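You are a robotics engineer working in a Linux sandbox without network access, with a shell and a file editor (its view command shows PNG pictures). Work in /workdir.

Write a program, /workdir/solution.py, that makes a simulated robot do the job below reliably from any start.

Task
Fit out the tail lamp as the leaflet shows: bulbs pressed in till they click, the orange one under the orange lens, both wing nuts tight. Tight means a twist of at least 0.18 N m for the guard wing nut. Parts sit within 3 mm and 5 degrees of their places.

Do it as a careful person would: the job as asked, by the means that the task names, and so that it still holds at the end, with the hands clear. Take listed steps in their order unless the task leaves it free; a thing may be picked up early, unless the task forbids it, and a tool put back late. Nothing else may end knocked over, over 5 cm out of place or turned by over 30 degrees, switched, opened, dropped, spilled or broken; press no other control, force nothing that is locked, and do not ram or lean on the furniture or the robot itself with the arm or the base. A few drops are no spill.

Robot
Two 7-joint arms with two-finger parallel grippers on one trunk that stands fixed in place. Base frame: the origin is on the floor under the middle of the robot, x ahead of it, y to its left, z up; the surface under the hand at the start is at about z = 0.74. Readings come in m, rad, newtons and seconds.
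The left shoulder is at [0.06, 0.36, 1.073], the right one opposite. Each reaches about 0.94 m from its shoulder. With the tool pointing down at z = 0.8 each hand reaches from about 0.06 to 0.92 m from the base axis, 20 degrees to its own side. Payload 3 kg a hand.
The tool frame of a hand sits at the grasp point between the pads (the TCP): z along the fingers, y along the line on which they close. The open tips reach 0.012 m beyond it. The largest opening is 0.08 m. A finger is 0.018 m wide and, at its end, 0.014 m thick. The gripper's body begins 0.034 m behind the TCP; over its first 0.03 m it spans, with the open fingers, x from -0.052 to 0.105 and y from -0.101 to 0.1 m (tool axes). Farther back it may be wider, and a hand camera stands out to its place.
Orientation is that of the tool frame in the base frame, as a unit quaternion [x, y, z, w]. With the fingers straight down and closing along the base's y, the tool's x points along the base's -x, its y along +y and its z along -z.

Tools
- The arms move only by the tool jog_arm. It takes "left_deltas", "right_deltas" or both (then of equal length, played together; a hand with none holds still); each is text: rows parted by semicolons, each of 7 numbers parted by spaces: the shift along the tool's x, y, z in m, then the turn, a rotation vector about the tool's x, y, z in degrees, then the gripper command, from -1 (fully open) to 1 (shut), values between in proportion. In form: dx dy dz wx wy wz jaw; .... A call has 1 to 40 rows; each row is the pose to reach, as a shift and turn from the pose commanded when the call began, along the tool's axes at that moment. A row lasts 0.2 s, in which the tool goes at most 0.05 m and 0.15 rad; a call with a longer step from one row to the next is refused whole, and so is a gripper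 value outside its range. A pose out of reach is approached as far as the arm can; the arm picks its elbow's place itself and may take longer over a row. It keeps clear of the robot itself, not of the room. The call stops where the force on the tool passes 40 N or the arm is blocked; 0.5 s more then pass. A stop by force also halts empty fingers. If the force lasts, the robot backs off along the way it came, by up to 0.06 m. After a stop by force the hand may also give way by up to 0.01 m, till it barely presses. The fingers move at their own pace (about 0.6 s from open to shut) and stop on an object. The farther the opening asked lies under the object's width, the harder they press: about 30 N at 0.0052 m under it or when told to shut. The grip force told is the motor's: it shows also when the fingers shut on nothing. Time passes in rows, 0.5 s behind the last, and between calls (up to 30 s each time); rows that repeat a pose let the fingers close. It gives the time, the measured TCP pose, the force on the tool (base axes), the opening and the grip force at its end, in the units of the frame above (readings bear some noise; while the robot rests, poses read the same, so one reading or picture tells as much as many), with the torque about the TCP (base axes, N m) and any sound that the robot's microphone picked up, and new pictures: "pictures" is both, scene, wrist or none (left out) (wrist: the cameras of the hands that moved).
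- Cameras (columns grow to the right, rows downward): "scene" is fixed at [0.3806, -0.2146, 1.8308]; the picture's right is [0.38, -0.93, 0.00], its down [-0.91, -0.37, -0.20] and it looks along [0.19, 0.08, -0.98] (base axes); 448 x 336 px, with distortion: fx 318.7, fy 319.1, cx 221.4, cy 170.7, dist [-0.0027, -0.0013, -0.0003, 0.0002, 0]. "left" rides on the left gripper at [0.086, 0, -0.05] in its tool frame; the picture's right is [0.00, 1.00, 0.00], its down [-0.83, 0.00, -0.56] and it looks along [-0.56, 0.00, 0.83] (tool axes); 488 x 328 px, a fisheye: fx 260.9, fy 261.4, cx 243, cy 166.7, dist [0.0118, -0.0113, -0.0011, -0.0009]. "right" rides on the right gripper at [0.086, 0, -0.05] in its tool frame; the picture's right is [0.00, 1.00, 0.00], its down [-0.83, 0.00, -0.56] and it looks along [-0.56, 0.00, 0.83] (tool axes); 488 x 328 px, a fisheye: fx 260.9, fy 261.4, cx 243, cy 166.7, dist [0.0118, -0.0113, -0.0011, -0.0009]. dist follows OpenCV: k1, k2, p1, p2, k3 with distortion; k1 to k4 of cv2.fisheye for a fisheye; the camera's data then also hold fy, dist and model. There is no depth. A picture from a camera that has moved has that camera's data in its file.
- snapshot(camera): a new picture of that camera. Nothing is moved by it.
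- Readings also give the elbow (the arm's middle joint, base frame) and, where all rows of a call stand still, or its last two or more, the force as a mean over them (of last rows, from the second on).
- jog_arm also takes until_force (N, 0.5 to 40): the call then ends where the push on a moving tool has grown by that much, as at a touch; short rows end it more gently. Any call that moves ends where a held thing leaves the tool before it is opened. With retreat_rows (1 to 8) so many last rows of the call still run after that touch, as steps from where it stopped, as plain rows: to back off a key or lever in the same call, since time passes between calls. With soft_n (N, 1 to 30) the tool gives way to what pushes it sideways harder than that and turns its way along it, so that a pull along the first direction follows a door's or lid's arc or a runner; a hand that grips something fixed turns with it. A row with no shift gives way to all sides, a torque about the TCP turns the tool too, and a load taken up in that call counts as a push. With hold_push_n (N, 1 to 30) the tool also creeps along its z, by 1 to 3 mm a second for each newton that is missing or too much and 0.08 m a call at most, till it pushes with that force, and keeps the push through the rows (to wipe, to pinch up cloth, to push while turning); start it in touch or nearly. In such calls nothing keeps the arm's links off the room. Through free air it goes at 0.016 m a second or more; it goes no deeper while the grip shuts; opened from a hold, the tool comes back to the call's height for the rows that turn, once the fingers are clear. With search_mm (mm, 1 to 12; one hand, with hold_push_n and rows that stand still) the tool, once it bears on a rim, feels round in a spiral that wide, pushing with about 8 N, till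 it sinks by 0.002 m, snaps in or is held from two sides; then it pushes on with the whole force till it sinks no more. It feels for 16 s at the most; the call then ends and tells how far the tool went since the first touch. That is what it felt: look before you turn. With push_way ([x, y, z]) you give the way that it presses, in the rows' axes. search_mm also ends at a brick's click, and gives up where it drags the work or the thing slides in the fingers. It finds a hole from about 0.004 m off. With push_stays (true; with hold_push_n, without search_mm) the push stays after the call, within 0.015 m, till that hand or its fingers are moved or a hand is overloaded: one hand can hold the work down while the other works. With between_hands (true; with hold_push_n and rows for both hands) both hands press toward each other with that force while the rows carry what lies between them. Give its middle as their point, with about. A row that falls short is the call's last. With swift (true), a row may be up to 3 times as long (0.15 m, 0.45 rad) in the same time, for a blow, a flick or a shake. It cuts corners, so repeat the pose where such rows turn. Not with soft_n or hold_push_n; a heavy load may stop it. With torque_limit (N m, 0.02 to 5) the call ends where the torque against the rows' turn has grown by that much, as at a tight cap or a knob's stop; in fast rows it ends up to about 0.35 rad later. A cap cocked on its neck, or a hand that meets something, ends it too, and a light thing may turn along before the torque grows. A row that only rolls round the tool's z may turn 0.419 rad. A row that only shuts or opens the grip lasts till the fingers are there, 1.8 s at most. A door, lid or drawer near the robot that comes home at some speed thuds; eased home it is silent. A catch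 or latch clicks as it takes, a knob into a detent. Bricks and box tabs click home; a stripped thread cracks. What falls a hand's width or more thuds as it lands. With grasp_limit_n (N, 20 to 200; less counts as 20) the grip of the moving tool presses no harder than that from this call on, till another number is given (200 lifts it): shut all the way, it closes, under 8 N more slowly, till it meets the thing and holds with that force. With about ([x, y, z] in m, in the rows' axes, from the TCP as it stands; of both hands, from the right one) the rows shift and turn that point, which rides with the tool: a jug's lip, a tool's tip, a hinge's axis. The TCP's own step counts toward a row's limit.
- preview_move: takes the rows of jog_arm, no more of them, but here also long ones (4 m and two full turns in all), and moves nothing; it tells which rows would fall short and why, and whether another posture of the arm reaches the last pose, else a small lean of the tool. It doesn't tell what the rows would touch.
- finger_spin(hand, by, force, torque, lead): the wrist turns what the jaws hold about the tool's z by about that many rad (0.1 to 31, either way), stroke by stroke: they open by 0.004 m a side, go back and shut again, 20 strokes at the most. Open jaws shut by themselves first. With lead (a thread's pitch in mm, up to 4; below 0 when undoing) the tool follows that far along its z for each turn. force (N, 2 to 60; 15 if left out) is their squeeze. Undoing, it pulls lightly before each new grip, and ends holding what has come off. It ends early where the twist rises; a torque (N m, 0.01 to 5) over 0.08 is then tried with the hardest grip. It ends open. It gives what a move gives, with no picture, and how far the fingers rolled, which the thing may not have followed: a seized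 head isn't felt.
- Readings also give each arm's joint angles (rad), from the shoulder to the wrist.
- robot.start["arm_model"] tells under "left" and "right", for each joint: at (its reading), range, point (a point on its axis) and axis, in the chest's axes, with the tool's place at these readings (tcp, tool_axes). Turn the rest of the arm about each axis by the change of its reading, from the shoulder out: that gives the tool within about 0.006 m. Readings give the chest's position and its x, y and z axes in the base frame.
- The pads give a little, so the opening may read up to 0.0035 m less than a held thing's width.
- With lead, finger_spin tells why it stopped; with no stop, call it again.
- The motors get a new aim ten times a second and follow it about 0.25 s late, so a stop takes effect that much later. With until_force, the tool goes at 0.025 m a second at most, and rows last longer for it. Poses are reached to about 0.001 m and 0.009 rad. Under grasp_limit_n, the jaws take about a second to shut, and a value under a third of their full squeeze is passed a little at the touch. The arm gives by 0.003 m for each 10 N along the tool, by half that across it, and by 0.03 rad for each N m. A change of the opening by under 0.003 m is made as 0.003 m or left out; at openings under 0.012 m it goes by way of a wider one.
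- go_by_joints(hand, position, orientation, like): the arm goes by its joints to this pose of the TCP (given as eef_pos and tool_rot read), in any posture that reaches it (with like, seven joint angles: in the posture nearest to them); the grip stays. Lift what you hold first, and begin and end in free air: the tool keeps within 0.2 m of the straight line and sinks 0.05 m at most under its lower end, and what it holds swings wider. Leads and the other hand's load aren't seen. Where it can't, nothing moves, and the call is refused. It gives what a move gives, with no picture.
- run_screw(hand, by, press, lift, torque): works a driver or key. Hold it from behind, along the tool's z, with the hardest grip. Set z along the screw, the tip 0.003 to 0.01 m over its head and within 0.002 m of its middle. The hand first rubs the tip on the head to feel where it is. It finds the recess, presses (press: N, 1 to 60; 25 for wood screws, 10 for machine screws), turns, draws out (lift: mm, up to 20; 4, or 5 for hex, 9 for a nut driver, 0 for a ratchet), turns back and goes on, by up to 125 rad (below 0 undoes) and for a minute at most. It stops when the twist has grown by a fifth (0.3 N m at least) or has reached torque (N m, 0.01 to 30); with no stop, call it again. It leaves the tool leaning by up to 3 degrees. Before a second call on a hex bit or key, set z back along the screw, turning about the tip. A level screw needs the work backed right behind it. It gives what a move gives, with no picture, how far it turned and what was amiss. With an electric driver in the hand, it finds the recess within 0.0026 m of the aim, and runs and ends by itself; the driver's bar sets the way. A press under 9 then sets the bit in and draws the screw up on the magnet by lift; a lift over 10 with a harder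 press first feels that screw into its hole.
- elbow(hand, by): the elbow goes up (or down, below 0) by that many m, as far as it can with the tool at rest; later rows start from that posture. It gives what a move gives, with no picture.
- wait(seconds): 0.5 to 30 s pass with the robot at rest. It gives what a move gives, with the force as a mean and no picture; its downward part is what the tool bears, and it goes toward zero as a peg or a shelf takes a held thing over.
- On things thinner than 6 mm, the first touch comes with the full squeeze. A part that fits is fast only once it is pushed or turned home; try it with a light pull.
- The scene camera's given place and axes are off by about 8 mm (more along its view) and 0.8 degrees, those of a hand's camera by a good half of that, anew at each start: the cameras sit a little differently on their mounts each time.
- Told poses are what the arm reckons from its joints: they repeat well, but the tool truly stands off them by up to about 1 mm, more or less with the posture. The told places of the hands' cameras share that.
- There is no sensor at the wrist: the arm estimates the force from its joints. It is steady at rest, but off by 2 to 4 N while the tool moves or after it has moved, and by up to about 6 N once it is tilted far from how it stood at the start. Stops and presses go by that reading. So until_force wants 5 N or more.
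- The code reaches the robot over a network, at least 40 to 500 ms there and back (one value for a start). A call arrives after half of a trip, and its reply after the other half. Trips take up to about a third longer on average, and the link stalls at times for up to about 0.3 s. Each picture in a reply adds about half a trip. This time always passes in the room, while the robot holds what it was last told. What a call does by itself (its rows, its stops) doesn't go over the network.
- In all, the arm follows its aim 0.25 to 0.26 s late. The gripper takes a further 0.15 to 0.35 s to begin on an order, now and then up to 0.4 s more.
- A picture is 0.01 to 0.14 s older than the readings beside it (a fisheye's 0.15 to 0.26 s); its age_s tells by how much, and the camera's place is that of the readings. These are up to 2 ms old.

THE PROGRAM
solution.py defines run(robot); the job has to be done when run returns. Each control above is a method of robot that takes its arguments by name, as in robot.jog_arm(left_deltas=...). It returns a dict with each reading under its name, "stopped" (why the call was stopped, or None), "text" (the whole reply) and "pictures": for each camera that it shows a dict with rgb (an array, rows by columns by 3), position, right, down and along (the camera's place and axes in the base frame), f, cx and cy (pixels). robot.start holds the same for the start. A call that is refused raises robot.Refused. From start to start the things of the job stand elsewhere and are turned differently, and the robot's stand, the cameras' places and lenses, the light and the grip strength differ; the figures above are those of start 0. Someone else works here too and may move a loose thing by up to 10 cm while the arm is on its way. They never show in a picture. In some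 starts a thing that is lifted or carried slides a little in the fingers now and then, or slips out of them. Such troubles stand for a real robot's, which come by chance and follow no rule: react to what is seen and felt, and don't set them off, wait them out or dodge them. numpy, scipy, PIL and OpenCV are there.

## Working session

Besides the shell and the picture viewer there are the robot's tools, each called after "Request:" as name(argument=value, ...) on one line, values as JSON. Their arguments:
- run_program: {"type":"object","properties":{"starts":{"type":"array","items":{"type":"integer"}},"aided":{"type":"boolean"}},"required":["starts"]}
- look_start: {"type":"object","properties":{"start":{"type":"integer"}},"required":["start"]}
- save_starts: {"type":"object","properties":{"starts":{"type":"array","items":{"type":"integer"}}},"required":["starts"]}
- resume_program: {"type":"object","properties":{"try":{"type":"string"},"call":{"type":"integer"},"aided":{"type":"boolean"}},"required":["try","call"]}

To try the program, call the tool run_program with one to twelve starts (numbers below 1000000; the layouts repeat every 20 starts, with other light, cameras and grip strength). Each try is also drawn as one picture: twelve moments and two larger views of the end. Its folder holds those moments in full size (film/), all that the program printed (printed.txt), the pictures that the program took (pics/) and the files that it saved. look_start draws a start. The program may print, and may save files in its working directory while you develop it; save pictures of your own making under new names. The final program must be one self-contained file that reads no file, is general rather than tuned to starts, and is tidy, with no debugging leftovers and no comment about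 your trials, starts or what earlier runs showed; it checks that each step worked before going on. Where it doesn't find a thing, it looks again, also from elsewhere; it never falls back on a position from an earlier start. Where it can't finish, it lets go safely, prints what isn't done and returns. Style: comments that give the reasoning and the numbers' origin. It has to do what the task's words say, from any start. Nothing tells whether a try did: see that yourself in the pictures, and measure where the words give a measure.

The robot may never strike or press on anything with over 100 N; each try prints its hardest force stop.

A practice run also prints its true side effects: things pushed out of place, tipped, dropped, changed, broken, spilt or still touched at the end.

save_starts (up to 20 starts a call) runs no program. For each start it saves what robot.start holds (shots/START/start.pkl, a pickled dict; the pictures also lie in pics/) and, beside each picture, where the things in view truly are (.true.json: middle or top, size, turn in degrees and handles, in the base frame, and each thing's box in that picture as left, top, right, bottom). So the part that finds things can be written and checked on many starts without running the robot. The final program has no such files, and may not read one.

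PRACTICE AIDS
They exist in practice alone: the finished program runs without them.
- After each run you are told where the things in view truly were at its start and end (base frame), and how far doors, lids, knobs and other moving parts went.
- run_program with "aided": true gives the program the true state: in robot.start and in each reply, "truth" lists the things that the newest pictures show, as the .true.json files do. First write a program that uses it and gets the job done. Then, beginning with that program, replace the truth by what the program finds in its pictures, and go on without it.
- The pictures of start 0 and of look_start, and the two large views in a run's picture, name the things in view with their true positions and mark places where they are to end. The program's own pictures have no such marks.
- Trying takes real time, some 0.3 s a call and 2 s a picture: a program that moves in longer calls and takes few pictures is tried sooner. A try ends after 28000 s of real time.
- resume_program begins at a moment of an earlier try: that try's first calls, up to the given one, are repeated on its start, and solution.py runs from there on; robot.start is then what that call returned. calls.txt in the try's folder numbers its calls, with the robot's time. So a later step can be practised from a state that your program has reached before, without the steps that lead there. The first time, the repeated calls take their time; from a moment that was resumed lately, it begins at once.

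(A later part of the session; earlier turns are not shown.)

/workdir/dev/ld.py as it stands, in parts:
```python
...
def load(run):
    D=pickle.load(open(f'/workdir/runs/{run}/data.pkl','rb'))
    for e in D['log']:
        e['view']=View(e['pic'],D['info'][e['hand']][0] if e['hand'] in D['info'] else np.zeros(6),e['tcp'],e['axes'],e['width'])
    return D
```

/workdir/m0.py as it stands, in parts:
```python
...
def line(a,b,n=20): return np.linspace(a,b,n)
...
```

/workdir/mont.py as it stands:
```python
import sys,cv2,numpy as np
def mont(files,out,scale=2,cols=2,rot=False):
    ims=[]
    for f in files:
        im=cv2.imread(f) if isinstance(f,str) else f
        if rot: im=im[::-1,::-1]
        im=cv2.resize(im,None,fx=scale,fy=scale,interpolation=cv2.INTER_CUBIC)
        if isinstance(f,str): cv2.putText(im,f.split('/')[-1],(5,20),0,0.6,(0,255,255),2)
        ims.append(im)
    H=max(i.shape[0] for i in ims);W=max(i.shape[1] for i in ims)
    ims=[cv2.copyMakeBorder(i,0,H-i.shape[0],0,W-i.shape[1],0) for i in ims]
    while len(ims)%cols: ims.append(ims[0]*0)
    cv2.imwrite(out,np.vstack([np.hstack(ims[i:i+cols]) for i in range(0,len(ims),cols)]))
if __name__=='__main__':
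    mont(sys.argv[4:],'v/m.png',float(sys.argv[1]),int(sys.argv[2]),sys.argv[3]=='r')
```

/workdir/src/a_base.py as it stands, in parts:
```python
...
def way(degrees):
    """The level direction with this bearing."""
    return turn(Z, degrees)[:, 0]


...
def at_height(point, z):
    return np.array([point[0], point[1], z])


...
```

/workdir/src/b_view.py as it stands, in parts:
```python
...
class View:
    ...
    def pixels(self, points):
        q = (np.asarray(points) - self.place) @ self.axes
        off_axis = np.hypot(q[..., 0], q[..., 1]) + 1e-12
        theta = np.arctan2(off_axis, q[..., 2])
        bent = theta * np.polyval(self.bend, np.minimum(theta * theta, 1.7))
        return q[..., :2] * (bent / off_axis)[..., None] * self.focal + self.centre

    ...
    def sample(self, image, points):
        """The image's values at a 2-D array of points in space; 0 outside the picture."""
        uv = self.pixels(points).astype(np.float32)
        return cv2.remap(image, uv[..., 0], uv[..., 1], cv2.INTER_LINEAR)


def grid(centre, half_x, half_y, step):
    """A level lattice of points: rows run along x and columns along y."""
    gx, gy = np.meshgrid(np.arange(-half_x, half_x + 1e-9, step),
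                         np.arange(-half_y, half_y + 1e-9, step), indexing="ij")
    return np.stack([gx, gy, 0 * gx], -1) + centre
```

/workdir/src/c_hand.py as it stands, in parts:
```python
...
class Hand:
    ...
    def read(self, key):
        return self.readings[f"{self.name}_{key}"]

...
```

```bash
cd /workdir && cat src/c_hand.py src/d_lamp.py dev/collect.py dev/ld.py
```

```text
# ------------------------------------------------------------------------------------------------
# Arms
# ------------------------------------------------------------------------------------------------


class Hand:
    """One arm with its gripper and camera. Moves are given as poses in the base frame."""

    def __init__(self, robot, readings, name):
        self.robot, self.readings, self.name = robot, readings, name
        self.side = 1 if name == "left" else -1
        self.shoulder = np.array([0.06, 0.36 * self.side, 1.073])
        self.opening = self.width  # the opening last asked for
        self.mount = np.zeros(6)

    def read(self, key):
        return self.readings[f"{self.name}_{key}"]

    @property
    def tcp(self):
        return np.array(self.read("eef_pos"))

    @property
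    def axes(self):
        return Rotation.from_quat(self.read("tool_rot")).as_matrix()

    @property
    def width(self):
        return self.read("gripper_width")

    def outward(self, point):
        return bearing(point - self.shoulder)

    def easy_yaw(self, point):
        """The yaw at which the last joint stands in the middle of its range (45 degrees off 0)."""
        return self.outward(point) - 45 * self.side

    def lean_and_yaw(self, point, axes):
        """Splits an orientation; the yaw is unwrapped so that no turn runs through the joint's stop."""
        hinge = np.cross(-Z, axes[:, 2])
        lean = unit(hinge) * np.arctan2(np.linalg.norm(hinge), -axes[2, 2])
        yaw = bearing(Rotation.from_rotvec(-lean).as_matrix() @ axes @ DOWN[:, 0])
        easy = self.easy_yaw(point)
        return lean, easy + wrap(yaw - easy)

    def steps(self, poses, stride=0.045, swing=8.0):
        """Cuts the way through the poses into rows of at most this stride and swing."""
        rows, (p0, r0) = [], (self.tcp, self.axes)
        for p1, r1 in poses:
            (lean0, yaw0), (lean1, yaw1) = self.lean_and_yaw(p0, r0), self.lean_and_yaw(p1, r1)
            angle = np.degrees(np.linalg.norm(lean1 - lean0)) + abs(yaw1 - yaw0)
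            count = int(max(1, np.ceil(np.linalg.norm(p1 - p0) / stride), np.ceil(angle / swing)))
            for f in np.arange(1, count + 1) / count:
                lean = Rotation.from_rotvec(lean0 + f * (lean1 - lean0)).as_matrix()
                rows.append((p0 + f * (p1 - p0), lean @ tool(yaw0 + f * (yaw1 - yaw0))))
            p0, r0 = p1, r1
        return rows

    def deltas(self, rows):
        p0, r0 = self.tcp, self.axes
        jaw = np.clip(1 - self.opening / 0.04, -1, 1)
        numbers = [[*(r0.T @ (p - p0)), *Rotation.from_matrix(r0.T @ r).as_rotvec(degrees=True), jaw]
                   for p, r in rows]
        return {f"{self.name}_deltas": ";".join(" ".join(f"{v:.5f}" for v in row) for row in numbers)}

    def play(self, rows, **options):
        """Plays the rows, 40 to a call, and tells why they were stopped ('' if they weren't)."""
        for first in range(0, len(rows), 40):
            reply = self.robot.jog_arm(**self.deltas(rows[first:first + 40]), **options)
            self.readings.clear()
            self.readings.update(reply)
            if reply["stopped"]:
                return reply["stopped"]
        return ""

    def reaches(self, poses):
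        rows = self.steps(poses, stride=0.15, swing=30.0)[:40]
        return "fall short" not in self.robot.preview_move(**self.deltas(rows))["text"]

    def look(self):
        picture = self.robot.snapshot(camera=self.name)["pictures"][self.name]
        return View(picture, self.mount, self.tcp, self.axes, self.width)


def sighting(point, distance, axes):
    """The pose with these axes that has the point in the middle of the hand's picture."""
    return point - axes @ (CAMERA_AT + CAMERA_ALONG * distance), axes


# ------------------------------------------------------------------------------------------------
# Finding the lamp, and with it the true seat of each hand camera
# ------------------------------------------------------------------------------------------------

TABLE_Z, BOARD_Z = 0.740, 0.752
SOCKET_Z = 0.7736  # top of the four pale socket discs, 22 mm across
SOCKET_YS = (0.126, 0.042, -0.042, -0.126)  # along the lamp, from its left end


def find_socket_row(view):
    """The lamp's middle and yaw: four pale discs in a row, each in a black well. None if not seen."""
    points = grid(np.array([0.6, 0.0, SOCKET_Z]), 0.24, 0.42, 2 * MM)
    seen = view.sample(np.ones(view.rgb.shape[:2], np.float32), points) > 0.99
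    light = np.log(view.sample(view.rgb.mean(2), points) + 8)
    radius = np.hypot(*np.mgrid[-12:13, -12:13]) * 2 * MM
    disc, well = radius <= 10 * MM, (radius >= 15 * MM) & (radius <= 24 * MM)
    brightest_well = cv2.dilate(light, well.astype(np.uint8))
    contrast = cv2.filter2D(light, -1, disc / disc.sum()) - brightest_well
    contrast = cv2.dilate(np.clip(contrast, 0, 0.5) * seen, np.ones((3, 3), np.uint8))
    best = (0.0, None, None)
    for yaw in range(-30, 31):
        total = sum(np.roll(contrast, np.round(-y * way(yaw + 90)[:2] / (2 * MM)).astype(int), (0, 1))
                    for y in SOCKET_YS)
        total = cv2.GaussianBlur(total, (0, 0), 1.0)
        if total.max() > best[0]:
            best = (total.max(), points[np.unravel_index(total.argmax(), total.shape)], yaw)
    return best[1:] if best[0] > 1.6 else None


def socket_pixel(view, guess):
    """Where the socket disc near the guess shows in the picture; None unless it is seen whole."""
    step = 0.25 * MM
    for half in (0.028, 0.018):
        points = grid(guess, half, half, step)
        grey = view.sample(view.rgb.mean(2), points)
        pale = grey > (np.percentile(grey, 92) + np.percentile(grey, 30)) / 2
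        outlines = cv2.findContours(pale.astype(np.uint8), cv2.RETR_EXTERNAL, cv2.CHAIN_APPROX_NONE)[0]
        discs = []
        for outline in outlines:
            radius = cv2.minEnclosingCircle(outline)[1]
            if 9 * MM < radius * step < 14 * MM and cv2.contourArea(outline) > 0.88 * np.pi * radius ** 2:
                discs.append(cv2.moments(outline))
        if len(discs) != 1:
            return None
        guess = points[0, 0] + np.array([discs[0]["m01"], discs[0]["m10"], 0]) / discs[0]["m00"] * step
    return view.pixels(guess)


def calibrate(views, middle, yaw):
    """Fits a camera's mount and the lamp's place to the socket discs, as seen from several sides.

    The mount's told place is off by millimetres, while the fits of this job leave about one.
    """
    seen = [(view, y, socket_pixel(view, middle + y * way(yaw + 90))) for view in views for y in SOCKET_YS]
    seen = [s for s in seen if s[2] is not None]

    def misses(q):
        for view in views:
            view.set_mount(q[:6])
        errors = [view.pixels(at_height(q[6:8], SOCKET_Z) + y * way(q[8] + 90)) - uv for view, y, uv in seen]
        return np.concatenate(errors + [q[:3] / 0.025, q[3:6] / 0.05])  # a weak pull to the told mount

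    fit = least_squares(misses, np.r_[np.zeros(6), middle[:2], yaw], x_scale=[MM] * 8 + [0.1],
                        loss="soft_l1", f_scale=0.4)
    if len(seen) < 2 * len(views) or np.median(np.abs(misses(fit.x))) > 0.5:
        raise Trouble("the sockets were not seen well enough to place the camera")
    return fit.x[:6], at_height(fit.x[6:8], SOCKET_Z), fit.x[8]


import pickle, time
def run(robot):
    readings=dict(robot.start); L=Hand(robot,readings,'left'); R=Hand(robot,readings,'right')
    log=[]; t0=time.time(); truth={}
    def look(h,tag):
        r=robot.snapshot(camera=h.name); pic=r['pictures'][h.name]
        for t in r.get('truth') or []: truth[(t['name'],tuple(np.round(t['centre'],2)))]=t
        log.append(dict(tag=tag,hand=h.name,pic=pic,tcp=h.tcp,axes=h.axes,width=h.width,truth=r.get('truth'),time=readings['time']))
        return View(pic,h.mount,h.tcp,h.axes,h.width)
    def go(h,pose):
        s=h.play(h.steps([pose])+[pose]); e=np.linalg.norm(h.tcp-pose[0])
        if s or e>0.002: print('  move',h.name,s,round(e,4))
    def aim(h,p,d,yaw,pitch): return sighting(p,d,turn(Z,yaw)@turn(Y,pitch)@DOWN)
    park=lambda h:(np.array([0.42,0.42*h.side,1.0]),DOWN)
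    go(R,park(R))
    go(L,aim(L,np.array([0.6,0.0,0.77]),0.32,0,15)); v=look(L,'first'); H,yaw=find_socket_row(v); print('row',H,yaw)
    info={}
    for h in (L,R):
        views=[v] if h is L else []; s=h.side
        for y,d,a,t in ((0.11,0.2,0,30),(0.09,0.17,-90,5),(-0.08,0.2,0,0),(0.0,0.17,80,5))if h is L else ((0.11,0.2,0,30),(0.09,0.17,-90,5),(-0.08,0.2,0,0),(0.0,0.17,80,5),(0,0.3,0,15)):
            c=H+Y*y*s; go(h,aim(h,c,d,a*s,t)); views.append(look(h,'cal'))
        try:
            h.mount,Hh,yh=calibrate(views,H,yaw); print(h.name,np.round(h.mount*1000,1),np.round(Hh,4),round(yh,2)); info[h.name]=(h.mount,Hh,yh)
        except Trouble as e: print(e)
        for dx,dy,t in ((0.0,0.27,20),(0.14,0.29,5),(-0.08,0.06,20),(0.15,0.05,0)) if h is L else ((0.15,-0.03,0),(0.12,-0.32,5),(-0.03,-0.32,20)):
            go(h,aim(h,at_height(H,0.75)+[dx,dy,0],0.28,0,t)); look(h,'survey')
        for t in list(truth.values()):
            if any(k in t['name'] for k in (('bulb','nut') if h is L else ('bowl',))):
                c=np.array(t['centre']); az=h.outward(c); far=level_distance(c,h.shoulder)>0.76
                pair=(-45,45) if not hasattr(h,'flip') or not h.flip else (45,-45); h.flip=not getattr(h,'flip',False)
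                for a in pair:
                    go(h,sighting(c,0.17 if far else 0.15,tool(az+a,12 if far else 0,az))); look(h,('close',t['name'],t['centre']))
        go(h,(h.tcp+Z*0.05,h.axes)); go(h,park(h))
    for row in ('0.01 0 0 0 0 20 -1','0 0 0.01 0 0 -20 -1','0 0 0 1 0 20 -1'):
        try: robot.jog_arm(right_deltas=row); print('ok',row)
        except robot.Refused as e: print('refused',row,e)
    pickle.dump(dict(log=log,info=info,H=H),open('data.pkl','wb'))
    print('real',round(time.time()-t0),'robot',readings['time'],time.strftime('%H:%M:%S'))
import pickle,glob,sys,numpy as np
sys.path.insert(0,'/workdir')
from mont import mont
for _f in sorted(glob.glob('/workdir/src/*.py')): exec(compile(open(_f).read(),_f,'exec'))
def load(run):
    D=pickle.load(open(f'/workdir/runs/{run}/data.pkl','rb'))
    for e in D['log']:
        e['view']=View(e['pic'],D['info'][e['hand']][0] if e['hand'] in D['info'] else np.zeros(6),e['tcp'],e['axes'],e['width'])
    return D
```

```bash
cd /workdir && cat mont.py truth.py && python -c "
exec(open('dev/ld.py').read())
D=load('018_start2')
for i,e in enumerate(D['log']): print(i,e['hand'],e['tag'] if isinstance(e['tag'],str) else e['tag'][1], round(e['time'],1))
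import pprint; pprint.pprint(D['log'][5]['truth'][:6])
mont([e['pic']['rgb'] for e in D['log'][:16]],'v/m.png',1,4)
"
```

```text
import sys,cv2,numpy as np
def mont(files,out,scale=2,cols=2,rot=False):
    ims=[]
    for f in files:
        im=cv2.imread(f) if isinstance(f,str) else f
        if rot: im=im[::-1,::-1]
        im=cv2.resize(im,None,fx=scale,fy=scale,interpolation=cv2.INTER_CUBIC)
        if isinstance(f,str): cv2.putText(im,f.split('/')[-1],(5,20),0,0.6,(0,255,255),2)
        ims.append(im)
    H=max(i.shape[0] for i in ims);W=max(i.shape[1] for i in ims)
    ims=[cv2.copyMakeBorder(i,0,H-i.shape[0],0,W-i.shape[1],0) for i in ims]
    while len(ims)%cols: ims.append(ims[0]*0)
    cv2.imwrite(out,np.vstack([np.hstack(ims[i:i+cols]) for i in range(0,len(ims),cols)]))
if __name__=='__main__':
    mont(sys.argv[4:],'v/m.png',float(sys.argv[1]),int(sys.argv[2]),sys.argv[3]=='r')
import json,pickle,glob
def things(s):
    out=[]
    for c in ['scene','left','right']:
        d=json.load(open(f'shots/{s}/pics/000_{c}.true.json'))
        for t in d['things']:
            if not any(t['name']==o['name'] and t['centre']==o['centre'] for o in out): out.append(t)
    return sorted(out,key=lambda t:t['name'])
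if __name__=='__main__':
    for s in range(20):
        st=pickle.load(open(f'shots/{s}/start.pkl','rb'))
        print('==',s,st['left_eef_pos'],st['right_eef_pos'],st['chest position'])
        for t in things(s):
            print('  ',t['name'][:14].ljust(14),*t['centre'],'yaw',t['yaw'],'tilt',t['tilt'],t['foot_top_z'], {k:v for k,v in t.items() if k not in('name','centre','yaw','tilt','foot_top_z','box','size')} or '', t['size'] if 'hous' in t['name'] else '')
0 left first 4.5
1 left cal 7.1
2 left cal 11.9
3 left cal 15.9
4 left cal 19.7
5 left survey 24.2
6 left survey 26.4
7 left survey 29.4
8 left survey 31.8
9 left orange bulb 35.0
10 left orange bulb 39.0
11 left clear bulb 41.2
12 left clear bulb 45.2
13 left clear bulb 48.0
14 left clear bulb 52.0
15 left clear bulb 54.4
16 left clear bulb 58.4
17 left guard wing nut 61.2
18 left guard wing nut 65.1
19 left guard wing nut 67.1
20 left guard wing nut 71.1
21 right cal 78.6
22 right cal 83.4
23 right cal 87.5
24 right cal 91.3
25 right cal 95.3
26 right survey 97.8
27 right survey 100.7
28 right survey 102.9
29 right reflector bowl 105.9
30 right reflector bowl 110.0
31 right reflector bowl 112.2
32 right reflector bowl 116.2
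33 right reflector bowl 118.6
34 right reflector bowl 122.5
35 right reflector bowl 124.9
36 right reflector bowl 128.9
[{'centre': [0.77, 0.02, 0.771],
  'foot_top_z': [0.752, 0.79],
  'name': 'lamp guard',
  'size': [0.376, 0.08, 0.038],
  'tilt': 0,
  'yaw': -90.0},
 {'centre': [0.478, -0.295, 0.758],
  'foot_top_z': [0.738, 0.778],
  'name': 'reflector bowl',
  'size': [0.058, 0.058, 0.022],
  'tilt': 17,
  'yaw': -82.0},
 {'centre': [0.665, -0.03, 0.767],
  'foot_top_z': [0.752, 0.783],
  'name': 'orange lens',
  'size': [0.066, 0.066, 0.031],
  'tilt': 0,
  'yaw': -90.0},
 {'centre': [0.558, -0.388, 0.761],
  'foot_top_z': [0.735, 0.786],
  'name': 'reflector bowl',
  'size': [0.058, 0.058, 0.022],
  'tilt': 23,
  'yaw': 36.0},
 {'centre': [0.672, 0.198, 0.767],
  'foot_top_z': [0.752, 0.783],
  'name': 'red lens',
  'size': [0.066, 0.066, 0.031],
  'tilt': 0,
  'yaw': -6.0},
 {'centre': [0.666, -0.258, 0.763],
  'foot_top_z': [0.752, 0.774],
  'name': 'reflector bowl',
  'size': [0.058, 0.058, 0.022],
  'tilt': 0,
  'yaw': 179.0}]
```

View /workdir/v/m.png

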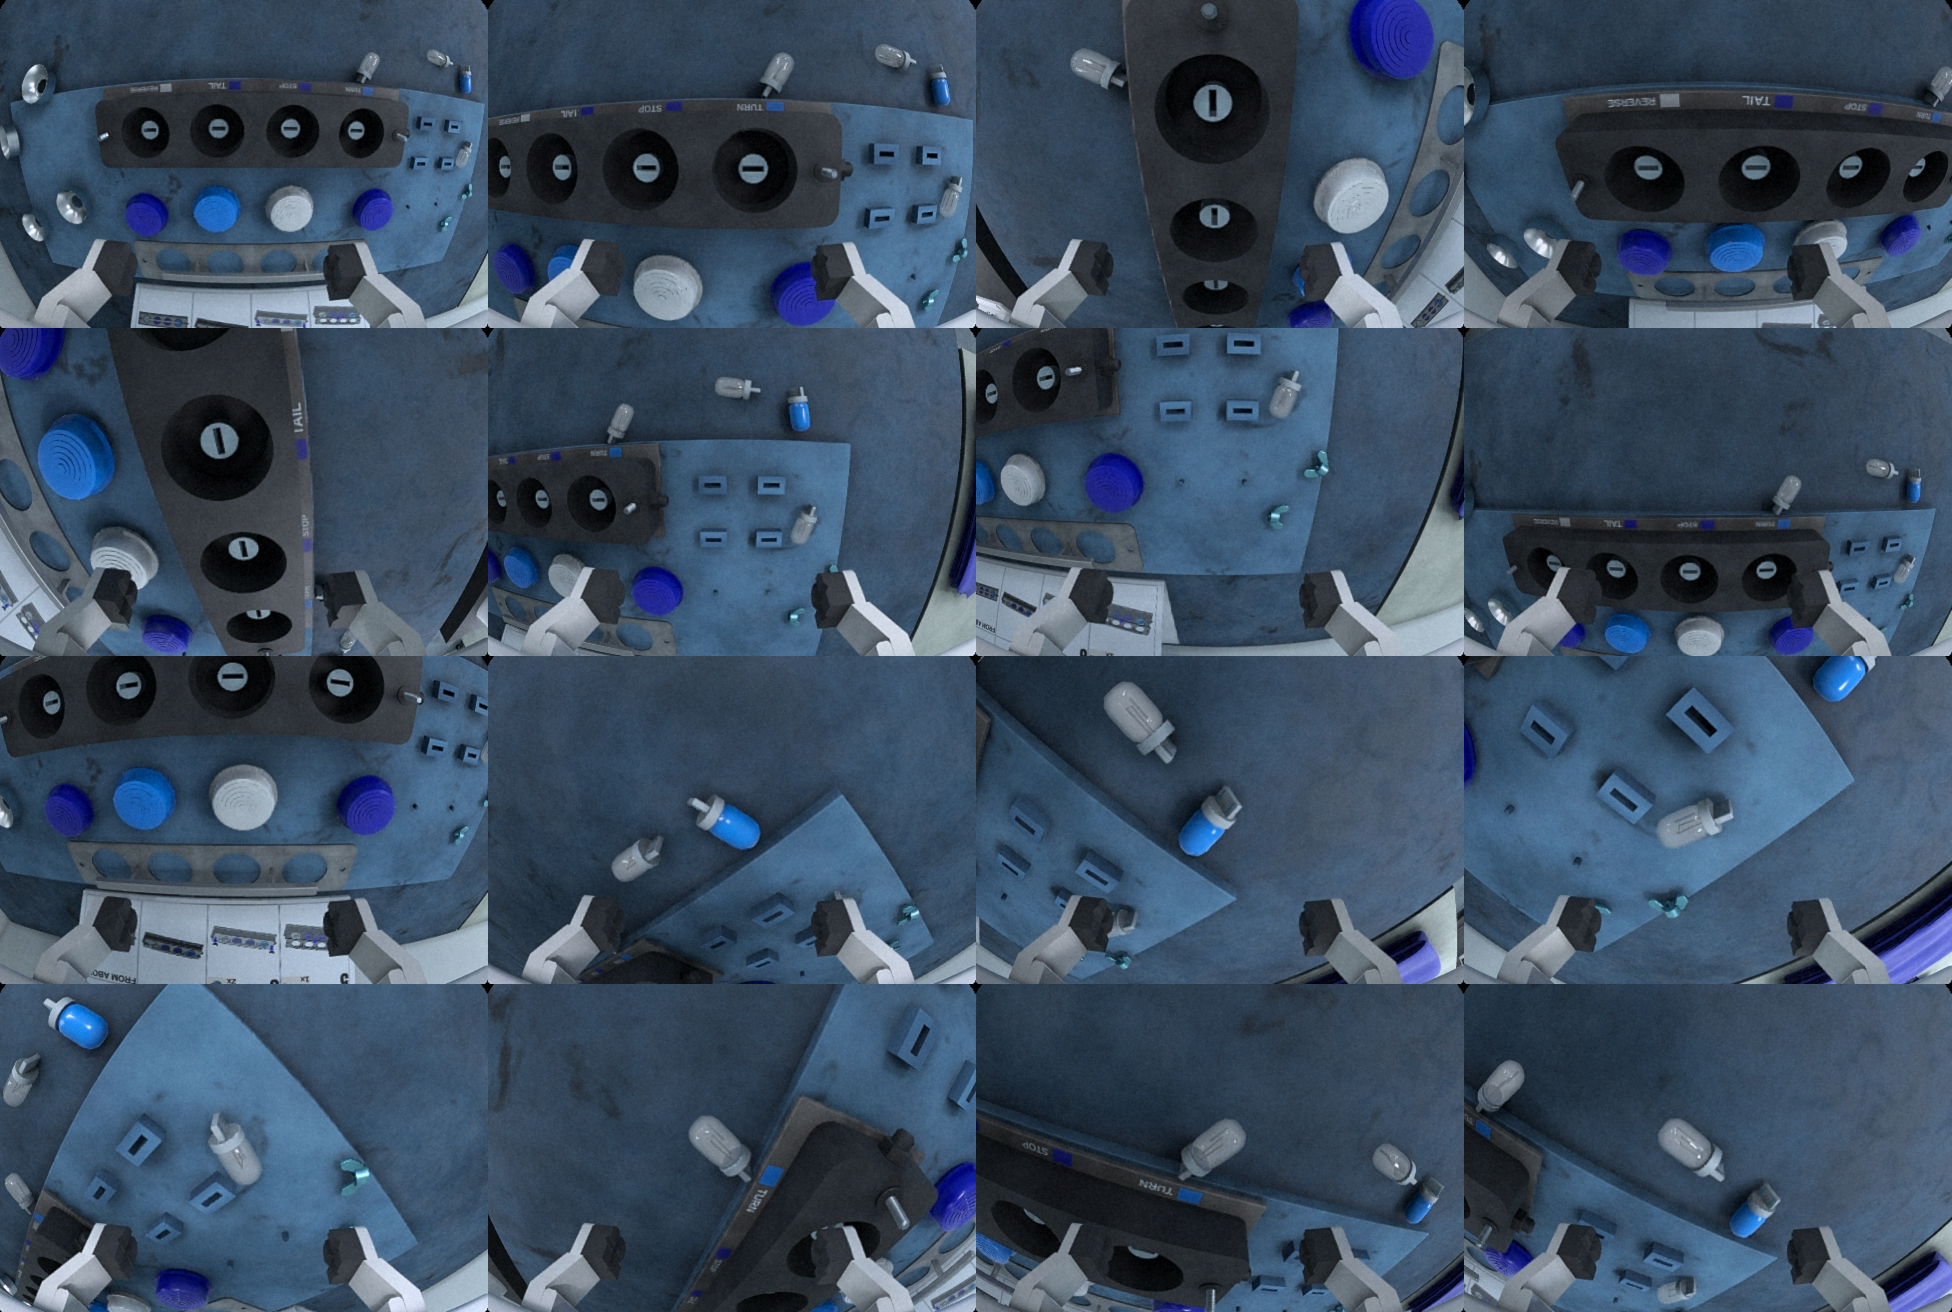

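```bash
cd /workdir && cat >> dev/ld.py <<'E'

RUNS=['018_start%d'%s for s in (2,3,4,6,7,9,10,11,16,17,18,19)]+['017_start%d'%s for s in (1,5,12,15)]
def show(ims,scale=1,cols=4,out='v/m.png'):
    o=[]
    for im in ims:
        im=np.asarray(im)
        if im.ndim==2: im=np.dstack([np.clip(im*127+127,0,255)]*3)
        o.append(np.ascontiguousarray(np.clip(im,0,255).astype(np.uint8)[...,::-1]))
    mont(o,out,scale,cols)
def alltruth(D):
    out=[]
    for e in D['log']:
        for t in e['truth'] or []:
            if not any(o['name']==t['name'] and np.linalg.norm(np.subtract(o['centre'],t['centre']))<0.01 for o in out): out.append(t)
    return out
E
python -c "
exec(open('dev/ld.py').read())
ims=[]
for r in RUNS:
    D=load(r); e=[e for e in D['log'] if e['tag']=='survey']
    ims.append(e[0]['pic']['rgb'])
show(ims,1,4)
"
```

```text
(no output)
```

View /workdir/v/m.png

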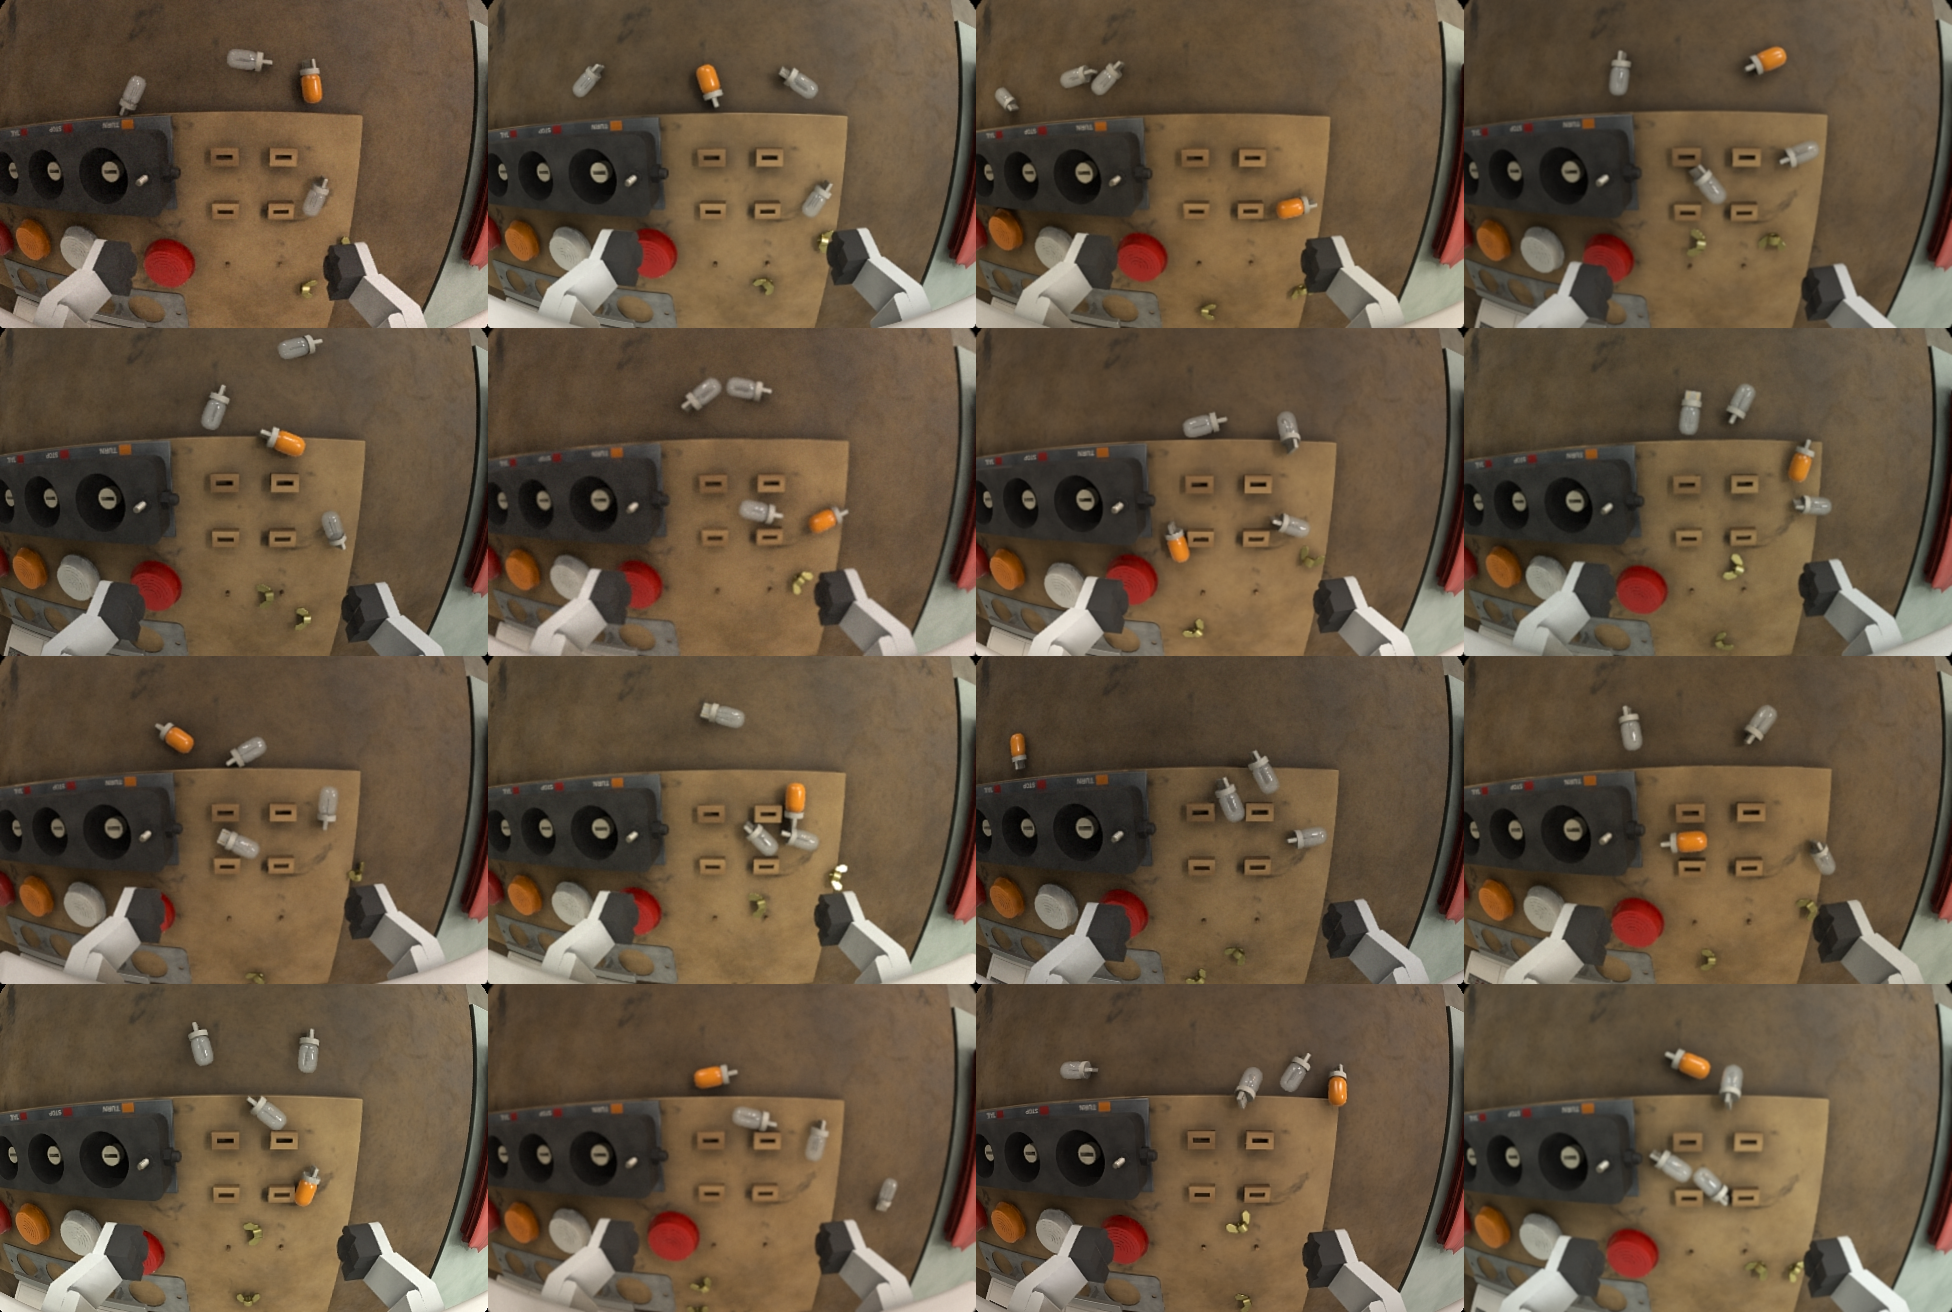

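```bash
cd /workdir && cat > t1.py <<'E'
exec(open('dev/ld.py').read())
import matplotlib; matplotlib.use('Agg'); import matplotlib.pyplot as plt
np.set_printoptions(precision=2,suppress=True,linewidth=200)
fig,ax=plt.subplots(1,2,figsize=(18,9))
col={'table':'brown','board':'tan','clear bulb':'gray','orange bulb':'orange','guard wing nut':'green','red lens':'red','orange lens':'gold','white lens':'cyan','lamp guard':'blue','housing':'black','reflector bowl':'magenta'}
for r in RUNS:
    D=load(r); H=D['info']['left'][1]
    for hand in ('left','right'):
        es=[e for e in D['log'] if e['hand']==hand]
        def vals(v,P):
            x=v.sample(cv2.GaussianBlur(v.rgb,(0,0),1.0),P).reshape(-1,3); uv=v.pixels(P).reshape(-1,2)
            return x[(x.min(1)>1)&(uv[:,1]<215)]
        B=np.concatenate([vals(e['view'],grid(at_height(H,0.752)+[0.11,0,0],0.06,0.38,0.01)) for e in es if e['tag']=='cal'])
        ref=np.median(B,0); print(r,hand,ref,[int(np.median(e['view'].rgb[...,1])) for e in es][:12])
        for e in es:
            if e['tag']=='cal': continue
            v=e['view']; S={}
            S['table']=vals(v,grid(at_height(H,0.74)+[-0.17,0,0],0.06,0.5,0.06))
            S['board']=vals(v,grid(at_height(H,0.752)+[0.1,0.3,0],0.14,0.08,0.04))
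            S['housing']=vals(v,grid(at_height(H,0.79)+[0,0,0],0.02,0.084,0.084))
            for t in e['truth']:
                if t['name'] in col and t['name']!='housing':
                    c=np.array(t['centre'])
                    if 'guard'==t['name'][-5:]: c=at_height(c,0.754)+[0.03,0,0]
                    S[t['name']]=np.concatenate([S.get(t['name'],np.zeros((0,3))),vals(v,grid(c,0.001,0.001,0.002))[:1]])
            for k,x in S.items():
                if len(x)==0: continue
                l=np.log((x+4)/(ref+4))
                ax[0].scatter(l[:,0]-l[:,1],l[:,1]-l[:,2],s=4,c=col[k]); ax[1].scatter(l[:,0]-l[:,2],l[:,1],s=4,c=col[k])
ax[0].set_xlim(-0.6,1);ax[0].set_ylim(-0.8,1.4);ax[0].grid();ax[1].grid()
plt.tight_layout();plt.savefig('v/p.png',dpi=90)
E
python t1.py
```

```text
Traceback (most recent call last):
  File "/workdir/t1.py", line 2, in <module>
    import matplotlib; matplotlib.use('Agg'); import matplotlib.pyplot as plt
    ^^^^^^^^^^^^^^^^^
ModuleNotFoundError: No module named 'matplotlib'
```

```bash
cd /workdir && python - <<'E'
s=open('t1.py').read()
s=s.replace("import matplotlib; matplotlib.use('Agg'); import matplotlib.pyplot as plt\n","")
s=s.replace("fig,ax=plt.subplots(1,2,figsize=(18,9))","A=np.full((900,900,3),255,np.uint8);Bm=A.copy()\ndef sc(im,x,y,c,xr,yr):\n    for a,b in zip(x,y): cv2.circle(im,(int((a-xr[0])/(xr[1]-xr[0])*900),int(900-(b-yr[0])/(yr[1]-yr[0])*900)),2,c,-1)\ndef gr(im,xr,yr):\n    for t in np.arange(-3,3,0.2):\n        x=int((t-xr[0])/(xr[1]-xr[0])*900);y=int(900-(t-yr[0])/(yr[1]-yr[0])*900)\n        cv2.line(im,(x,0),(x,900),(220,220,220));cv2.line(im,(0,y),(900,y),(220,220,220));cv2.putText(im,'%.1f'%t,(x,890),0,0.4,(0,0,0));cv2.putText(im,'%.1f'%t,(0,y),0,0.4,(0,0,0))\nRA=((-0.6,1),(-0.8,1.4));RB=((-1.2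,1.8),(-1.4,1.2));gr(A,*RA);gr(Bm,*RB)")
s=s.replace("col={'table':'brown','board':'tan','clear bulb':'gray','orange bulb':'orange','guard wing nut':'green','red lens':'red','orange lens':'gold','white lens':'cyan','lamp guard':'blue','housing':'black','reflector bowl':'magenta'}","col={'table':(110,60,20),'board':(210,180,140),'clear bulb':(128,128,128),'orange bulb':(255,140,0),'guard wing nut':(0,180,0),'red lens':(255,0,0),'orange lens':(220,220,0),'white lens':(0,220,220),'lamp guard':(0,0,255),'housing':(0,0,0),'reflector bowl':(255,0,255)}")
s=s.replace("ax[0].scatter(l[:,0]-l[:,1],l[:,1]-l[:,2],s=4,c=col[k]); ax[1].scatter(l[:,0]-l[:,2],l[:,1],s=4,c=col[k])","sc(A,l[:,0]-l[:,1],l[:,1]-l[:,2],col[k],*RA); sc(Bm,l[:,0]-l[:,2],l[:,1],col[k],*RB)")
s=s[:s.index("ax[0].set_xlim")]+"show([A,Bm],1,2)\n"
open('t1.py','w').write(s)
E
python t1.py
```

```text
018_start2 left [95.17 63.38 44.92] [73, 66, 65, 60, 73, 78, 85, 63, 76, 71, 84, 95]
018_start2 right [92.15 70.02 48.17] [61, 59, 58, 65, 70, 78, 69, 65, 60, 70, 57, 70]
018_start3 left [97.45 71.03 50.64] [79, 72, 72, 67, 82, 88, 101, 77, 78, 76, 76, 67]
018_start3 right [77.7  60.4  42.78] [55, 55, 50, 57, 66, 74, 67, 61, 62, 80, 64, 57]
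018_start4 left [86.98 59.6  40.44] [74, 68, 65, 60, 71, 83, 85, 77, 76, 81, 81, 72]
018_start4 right [83.98 60.69 40.34] [56, 63, 58, 55, 62, 69, 73, 61, 60, 70, 65, 66]
018_start6 left [84.12 59.59 42.02] [66, 61, 57, 60, 74, 80, 77, 59, 68, 76, 84, 88]
018_start6 right [94.92 72.22 50.54] [64, 68, 73, 64, 69, 86, 80, 70, 67, 76, 73, 71]
018_start7 left [98.31 70.71 50.47] [82, 71, 62, 69, 85, 78, 88, 69, 73, 84, 86, 81]
018_start7 right [85.39 67.36 46.23] [54, 65, 63, 59, 61, 75, 73, 65, 62, 65, 63, 70]
018_start9 left [84.63 58.99 40.67] [68, 66, 62, 55, 72, 82, 91, 68, 73, 81, 78, 76]
018_start9 right [88.65 67.47 46.58] [70, 71, 57, 67, 69, 79, 73, 76, 58, 80, 72, 62]
018_start10 left [105.79  71.7   50.74] [77, 68, 75, 66, 81, 80, 96, 77, 80, 93, 82, 94]
018_start10 right [99.69 78.75 55.84] [71, 81, 68, 67, 74, 97, 74, 79, 65, 76, 73, 78]
018_start11 left [83.93 62.31 44.49] [66, 65, 60, 66, 75, 81, 75, 67, 76, 76, 78, 73]
018_start11 right [105.41  77.43  52.94] [69, 76, 71, 70, 77, 94, 78, 70, 80, 78, 71, 87]
018_start16 left [85.31 58.9  43.01] [69, 64, 62, 62, 74, 78, 86, 66, 76, 71, 65, 81]
018_start16 right [77.19 60.15 43.61] [60, 64, 57, 61, 60, 71, 68, 62, 62, 74, 64, 65]
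018_start17 left [93.5  66.48 46.82] [73, 70, 74, 68, 80, 91, 86, 77, 80, 87, 95, 97]
018_start17 right [95.59 72.16 51.09] [69, 78, 76, 70, 75, 85, 83, 82, 70, 84, 69, 87]
018_start18 left [85.74 61.31 43.57] [64, 63, 60, 56, 72, 71, 78, 67, 71, 60, 68, 77]
018_start18 right [81.77 62.53 43.7 ] [56, 61, 56, 61, 65, 75, 66, 72, 63, 80, 65, 66]
018_start19 left [85.89 60.85 42.16] [72, 60, 62, 60, 78, 78, 88, 65, 70, 80, 77, 73]
018_start19 right [88.31 68.61 47.99] [68, 75, 63, 69, 66, 82, 69, 69, 76, 60, 76, 81]
017_start1 left [102.76  78.64  52.67] [82, 79, 68, 70, 68, 71, 88, 91, 99, 88, 86, 89]
017_start1 right [107.49  84.46  58.66] [84, 103, 77, 80, 74, 82, 106, 105, 90, 86, 87, 84]
017_start5 left [96.68 69.13 44.13] [81, 71, 56, 61, 57, 67, 77, 83, 87, 67, 79, 73]
017_start5 right [110.41  84.35  55.03] [76, 86, 93, 72, 73, 75, 108, 105, 91, 92, 106, 97]
017_start12 left [86.51 61.62 41.56] [72, 64, 49, 57, 51, 60, 76, 79, 76, 65, 75, 71]
017_start12 right [94.19 74.39 51.48] [70, 79, 80, 67, 65, 71, 95, 84, 87, 81, 87, 75]
017_start15 left [106.68  81.81  57.58] [91, 78, 79, 78, 69, 75, 90, 93, 110, 89, 98, 96]
017_start15 right [118.49  91.56  60.85] [90, 89, 85, 78, 68, 85, 105, 107, 91, 82, 95, 86]
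```

View /workdir/v/m.png

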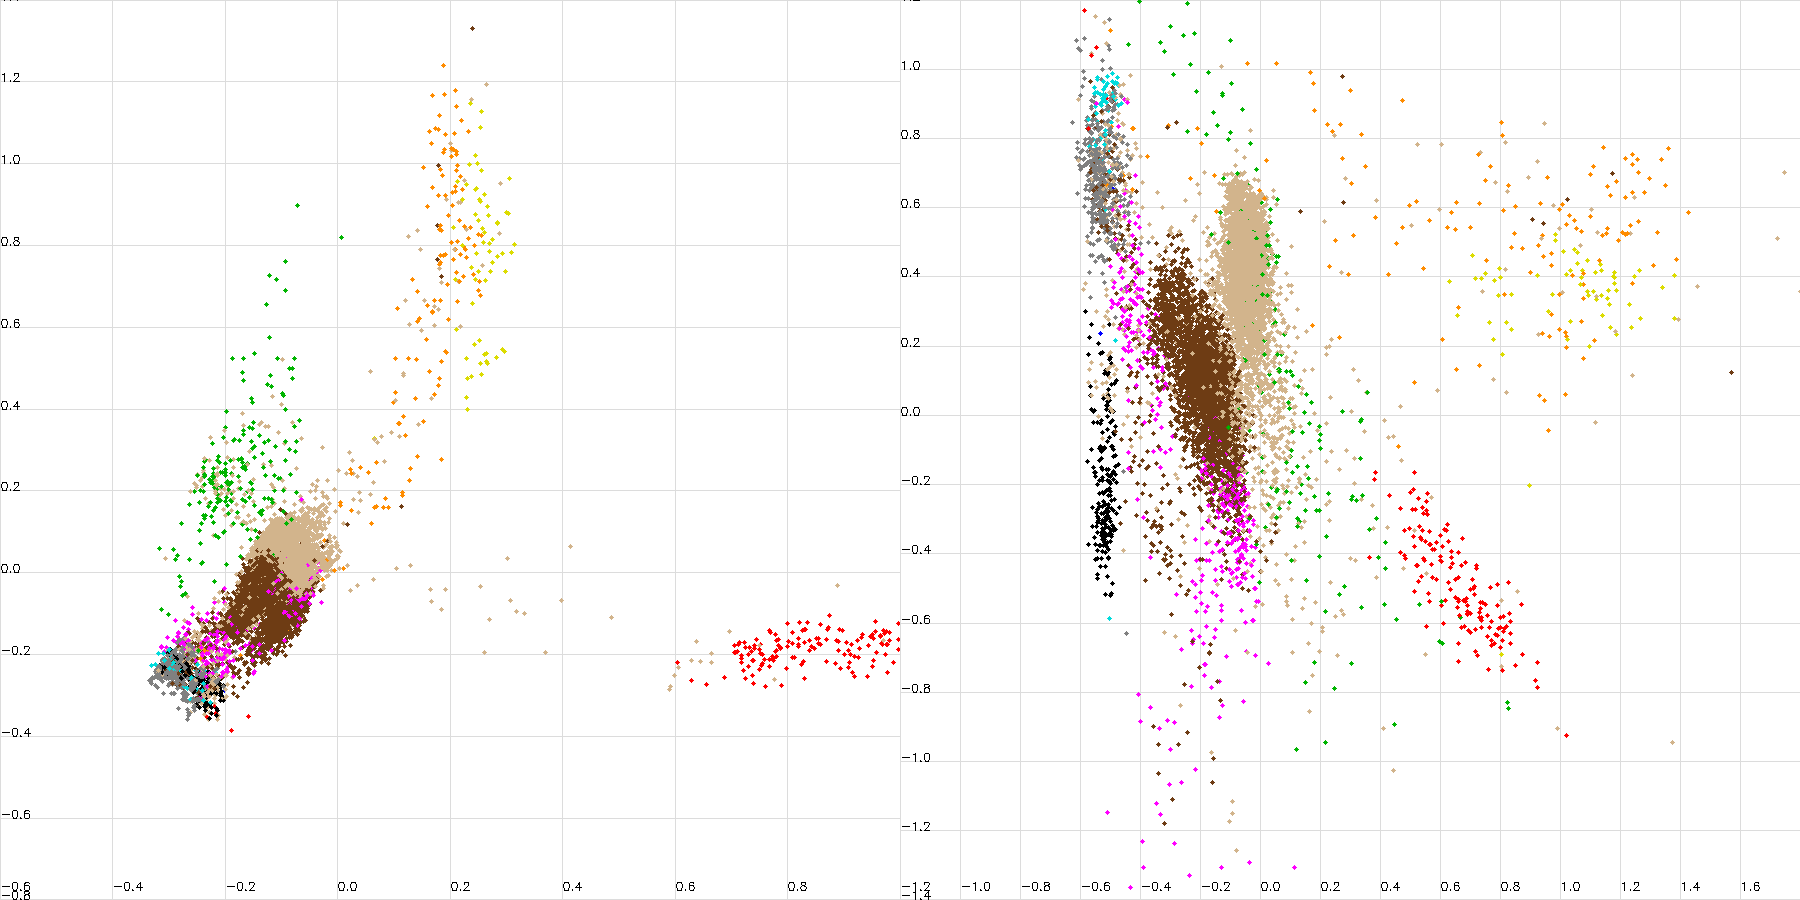

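```bash
cd /workdir && cat >> dev/ld.py <<'E'
def whiten(D):
    for hand in ('left','right'):
        H,yaw=D['info'][hand][1:]
        xs=[]
        for e in D['log']:
            if e['hand']==hand and e['tag']=='cal':
                P=grid(at_height(H,0.79),0.03,0.084,0.084)[:,:, :]
                P=np.concatenate([grid(at_height(H,0.79)+y*way(yaw+90),0.03,0.006,0.002) for y in (-0.084,0,0.084)])
                x=e['view'].sample(e['view'].rgb,P).reshape(-1,3); xs.append(x[x.min(1)>1])
        x=np.concatenate(xs); w=np.exp(np.median(np.log(x/x[:,1:2]),0))
        w=x[(x[:,1]<np.percentile(x[:,1],80))].mean(0); lev=w[1]; w=w/w[1]
        D['white_'+hand]=w; D['lev_'+hand]=lev
        for e in D['log']:
            if e['hand']==hand: e['view'].rgb=e['view'].rgb/w.astype(np.float32)
    return D
def crop(v,im,c,half=48):
    uv=v.pixels(np.array(c)); return cv2.getRectSubPix(np.asarray(im,np.float32),(2*half,2*half),(float(uv[0]),float(uv[1])))
E
cat > t1.py <<'E'
exec(open('dev/ld.py').read())
ims=[]
for r in RUNS[:8]:
    D=whiten(load(r)); print(r,D['white_left'],D['lev_left'],D['white_right'],D['lev_right'])
    es=[e for e in D['log'] if e['tag'][0]=='close' and 'nut' in e['tag'][1]]
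    for e in es[:4]:
        v=e['view']; l=np.log(v.rgb+3); a=l[...,0]-l[...,1]; b=l[...,1]-l[...,2]
        c=e['tag'][2]
        ims+= [crop(v,v.rgb*1.3,c,36), crop(v,(b-a*2-0.1)*4,c,36), crop(v,(v.rgb[...,1]-0.65*v.rgb[...,0]-0.35*v.rgb[...,2])/8,c,36)]
show(ims,2.2,12)
E
python t1.py
```

```text
018_start2 [1.1063951 1.        0.9049648] 46.15439 [1.0489842  1.         0.92284495] 49.4049
018_start3 [1.0322948 1.        0.9176104] 49.692978 [1.0104655 1.        0.9184345] 44.587517
018_start4 [1.0733016 1.        0.8679375] 43.24264 [1.0794722  1.         0.88170004] 44.249622
018_start6 [1.0384349  1.         0.91162086] 41.7565 [1.0553092  1.         0.92061305] 55.200863
018_start7 [1.0419811  1.         0.91834694] 46.95556 [1.0254383  1.         0.93089706] 47.481075
018_start9 [1.08528    1.         0.90794295] 42.8317 [1.0595014 1.        0.9232922] 50.96024
018_start10 [1.0662699  1.         0.90870404] 50.548107 [1.0277517  1.         0.95198053] 56.783474
018_start11 [1.007547  1.        0.9090873] 42.477375 [1.0834754  1.         0.88930064] 57.44074
```

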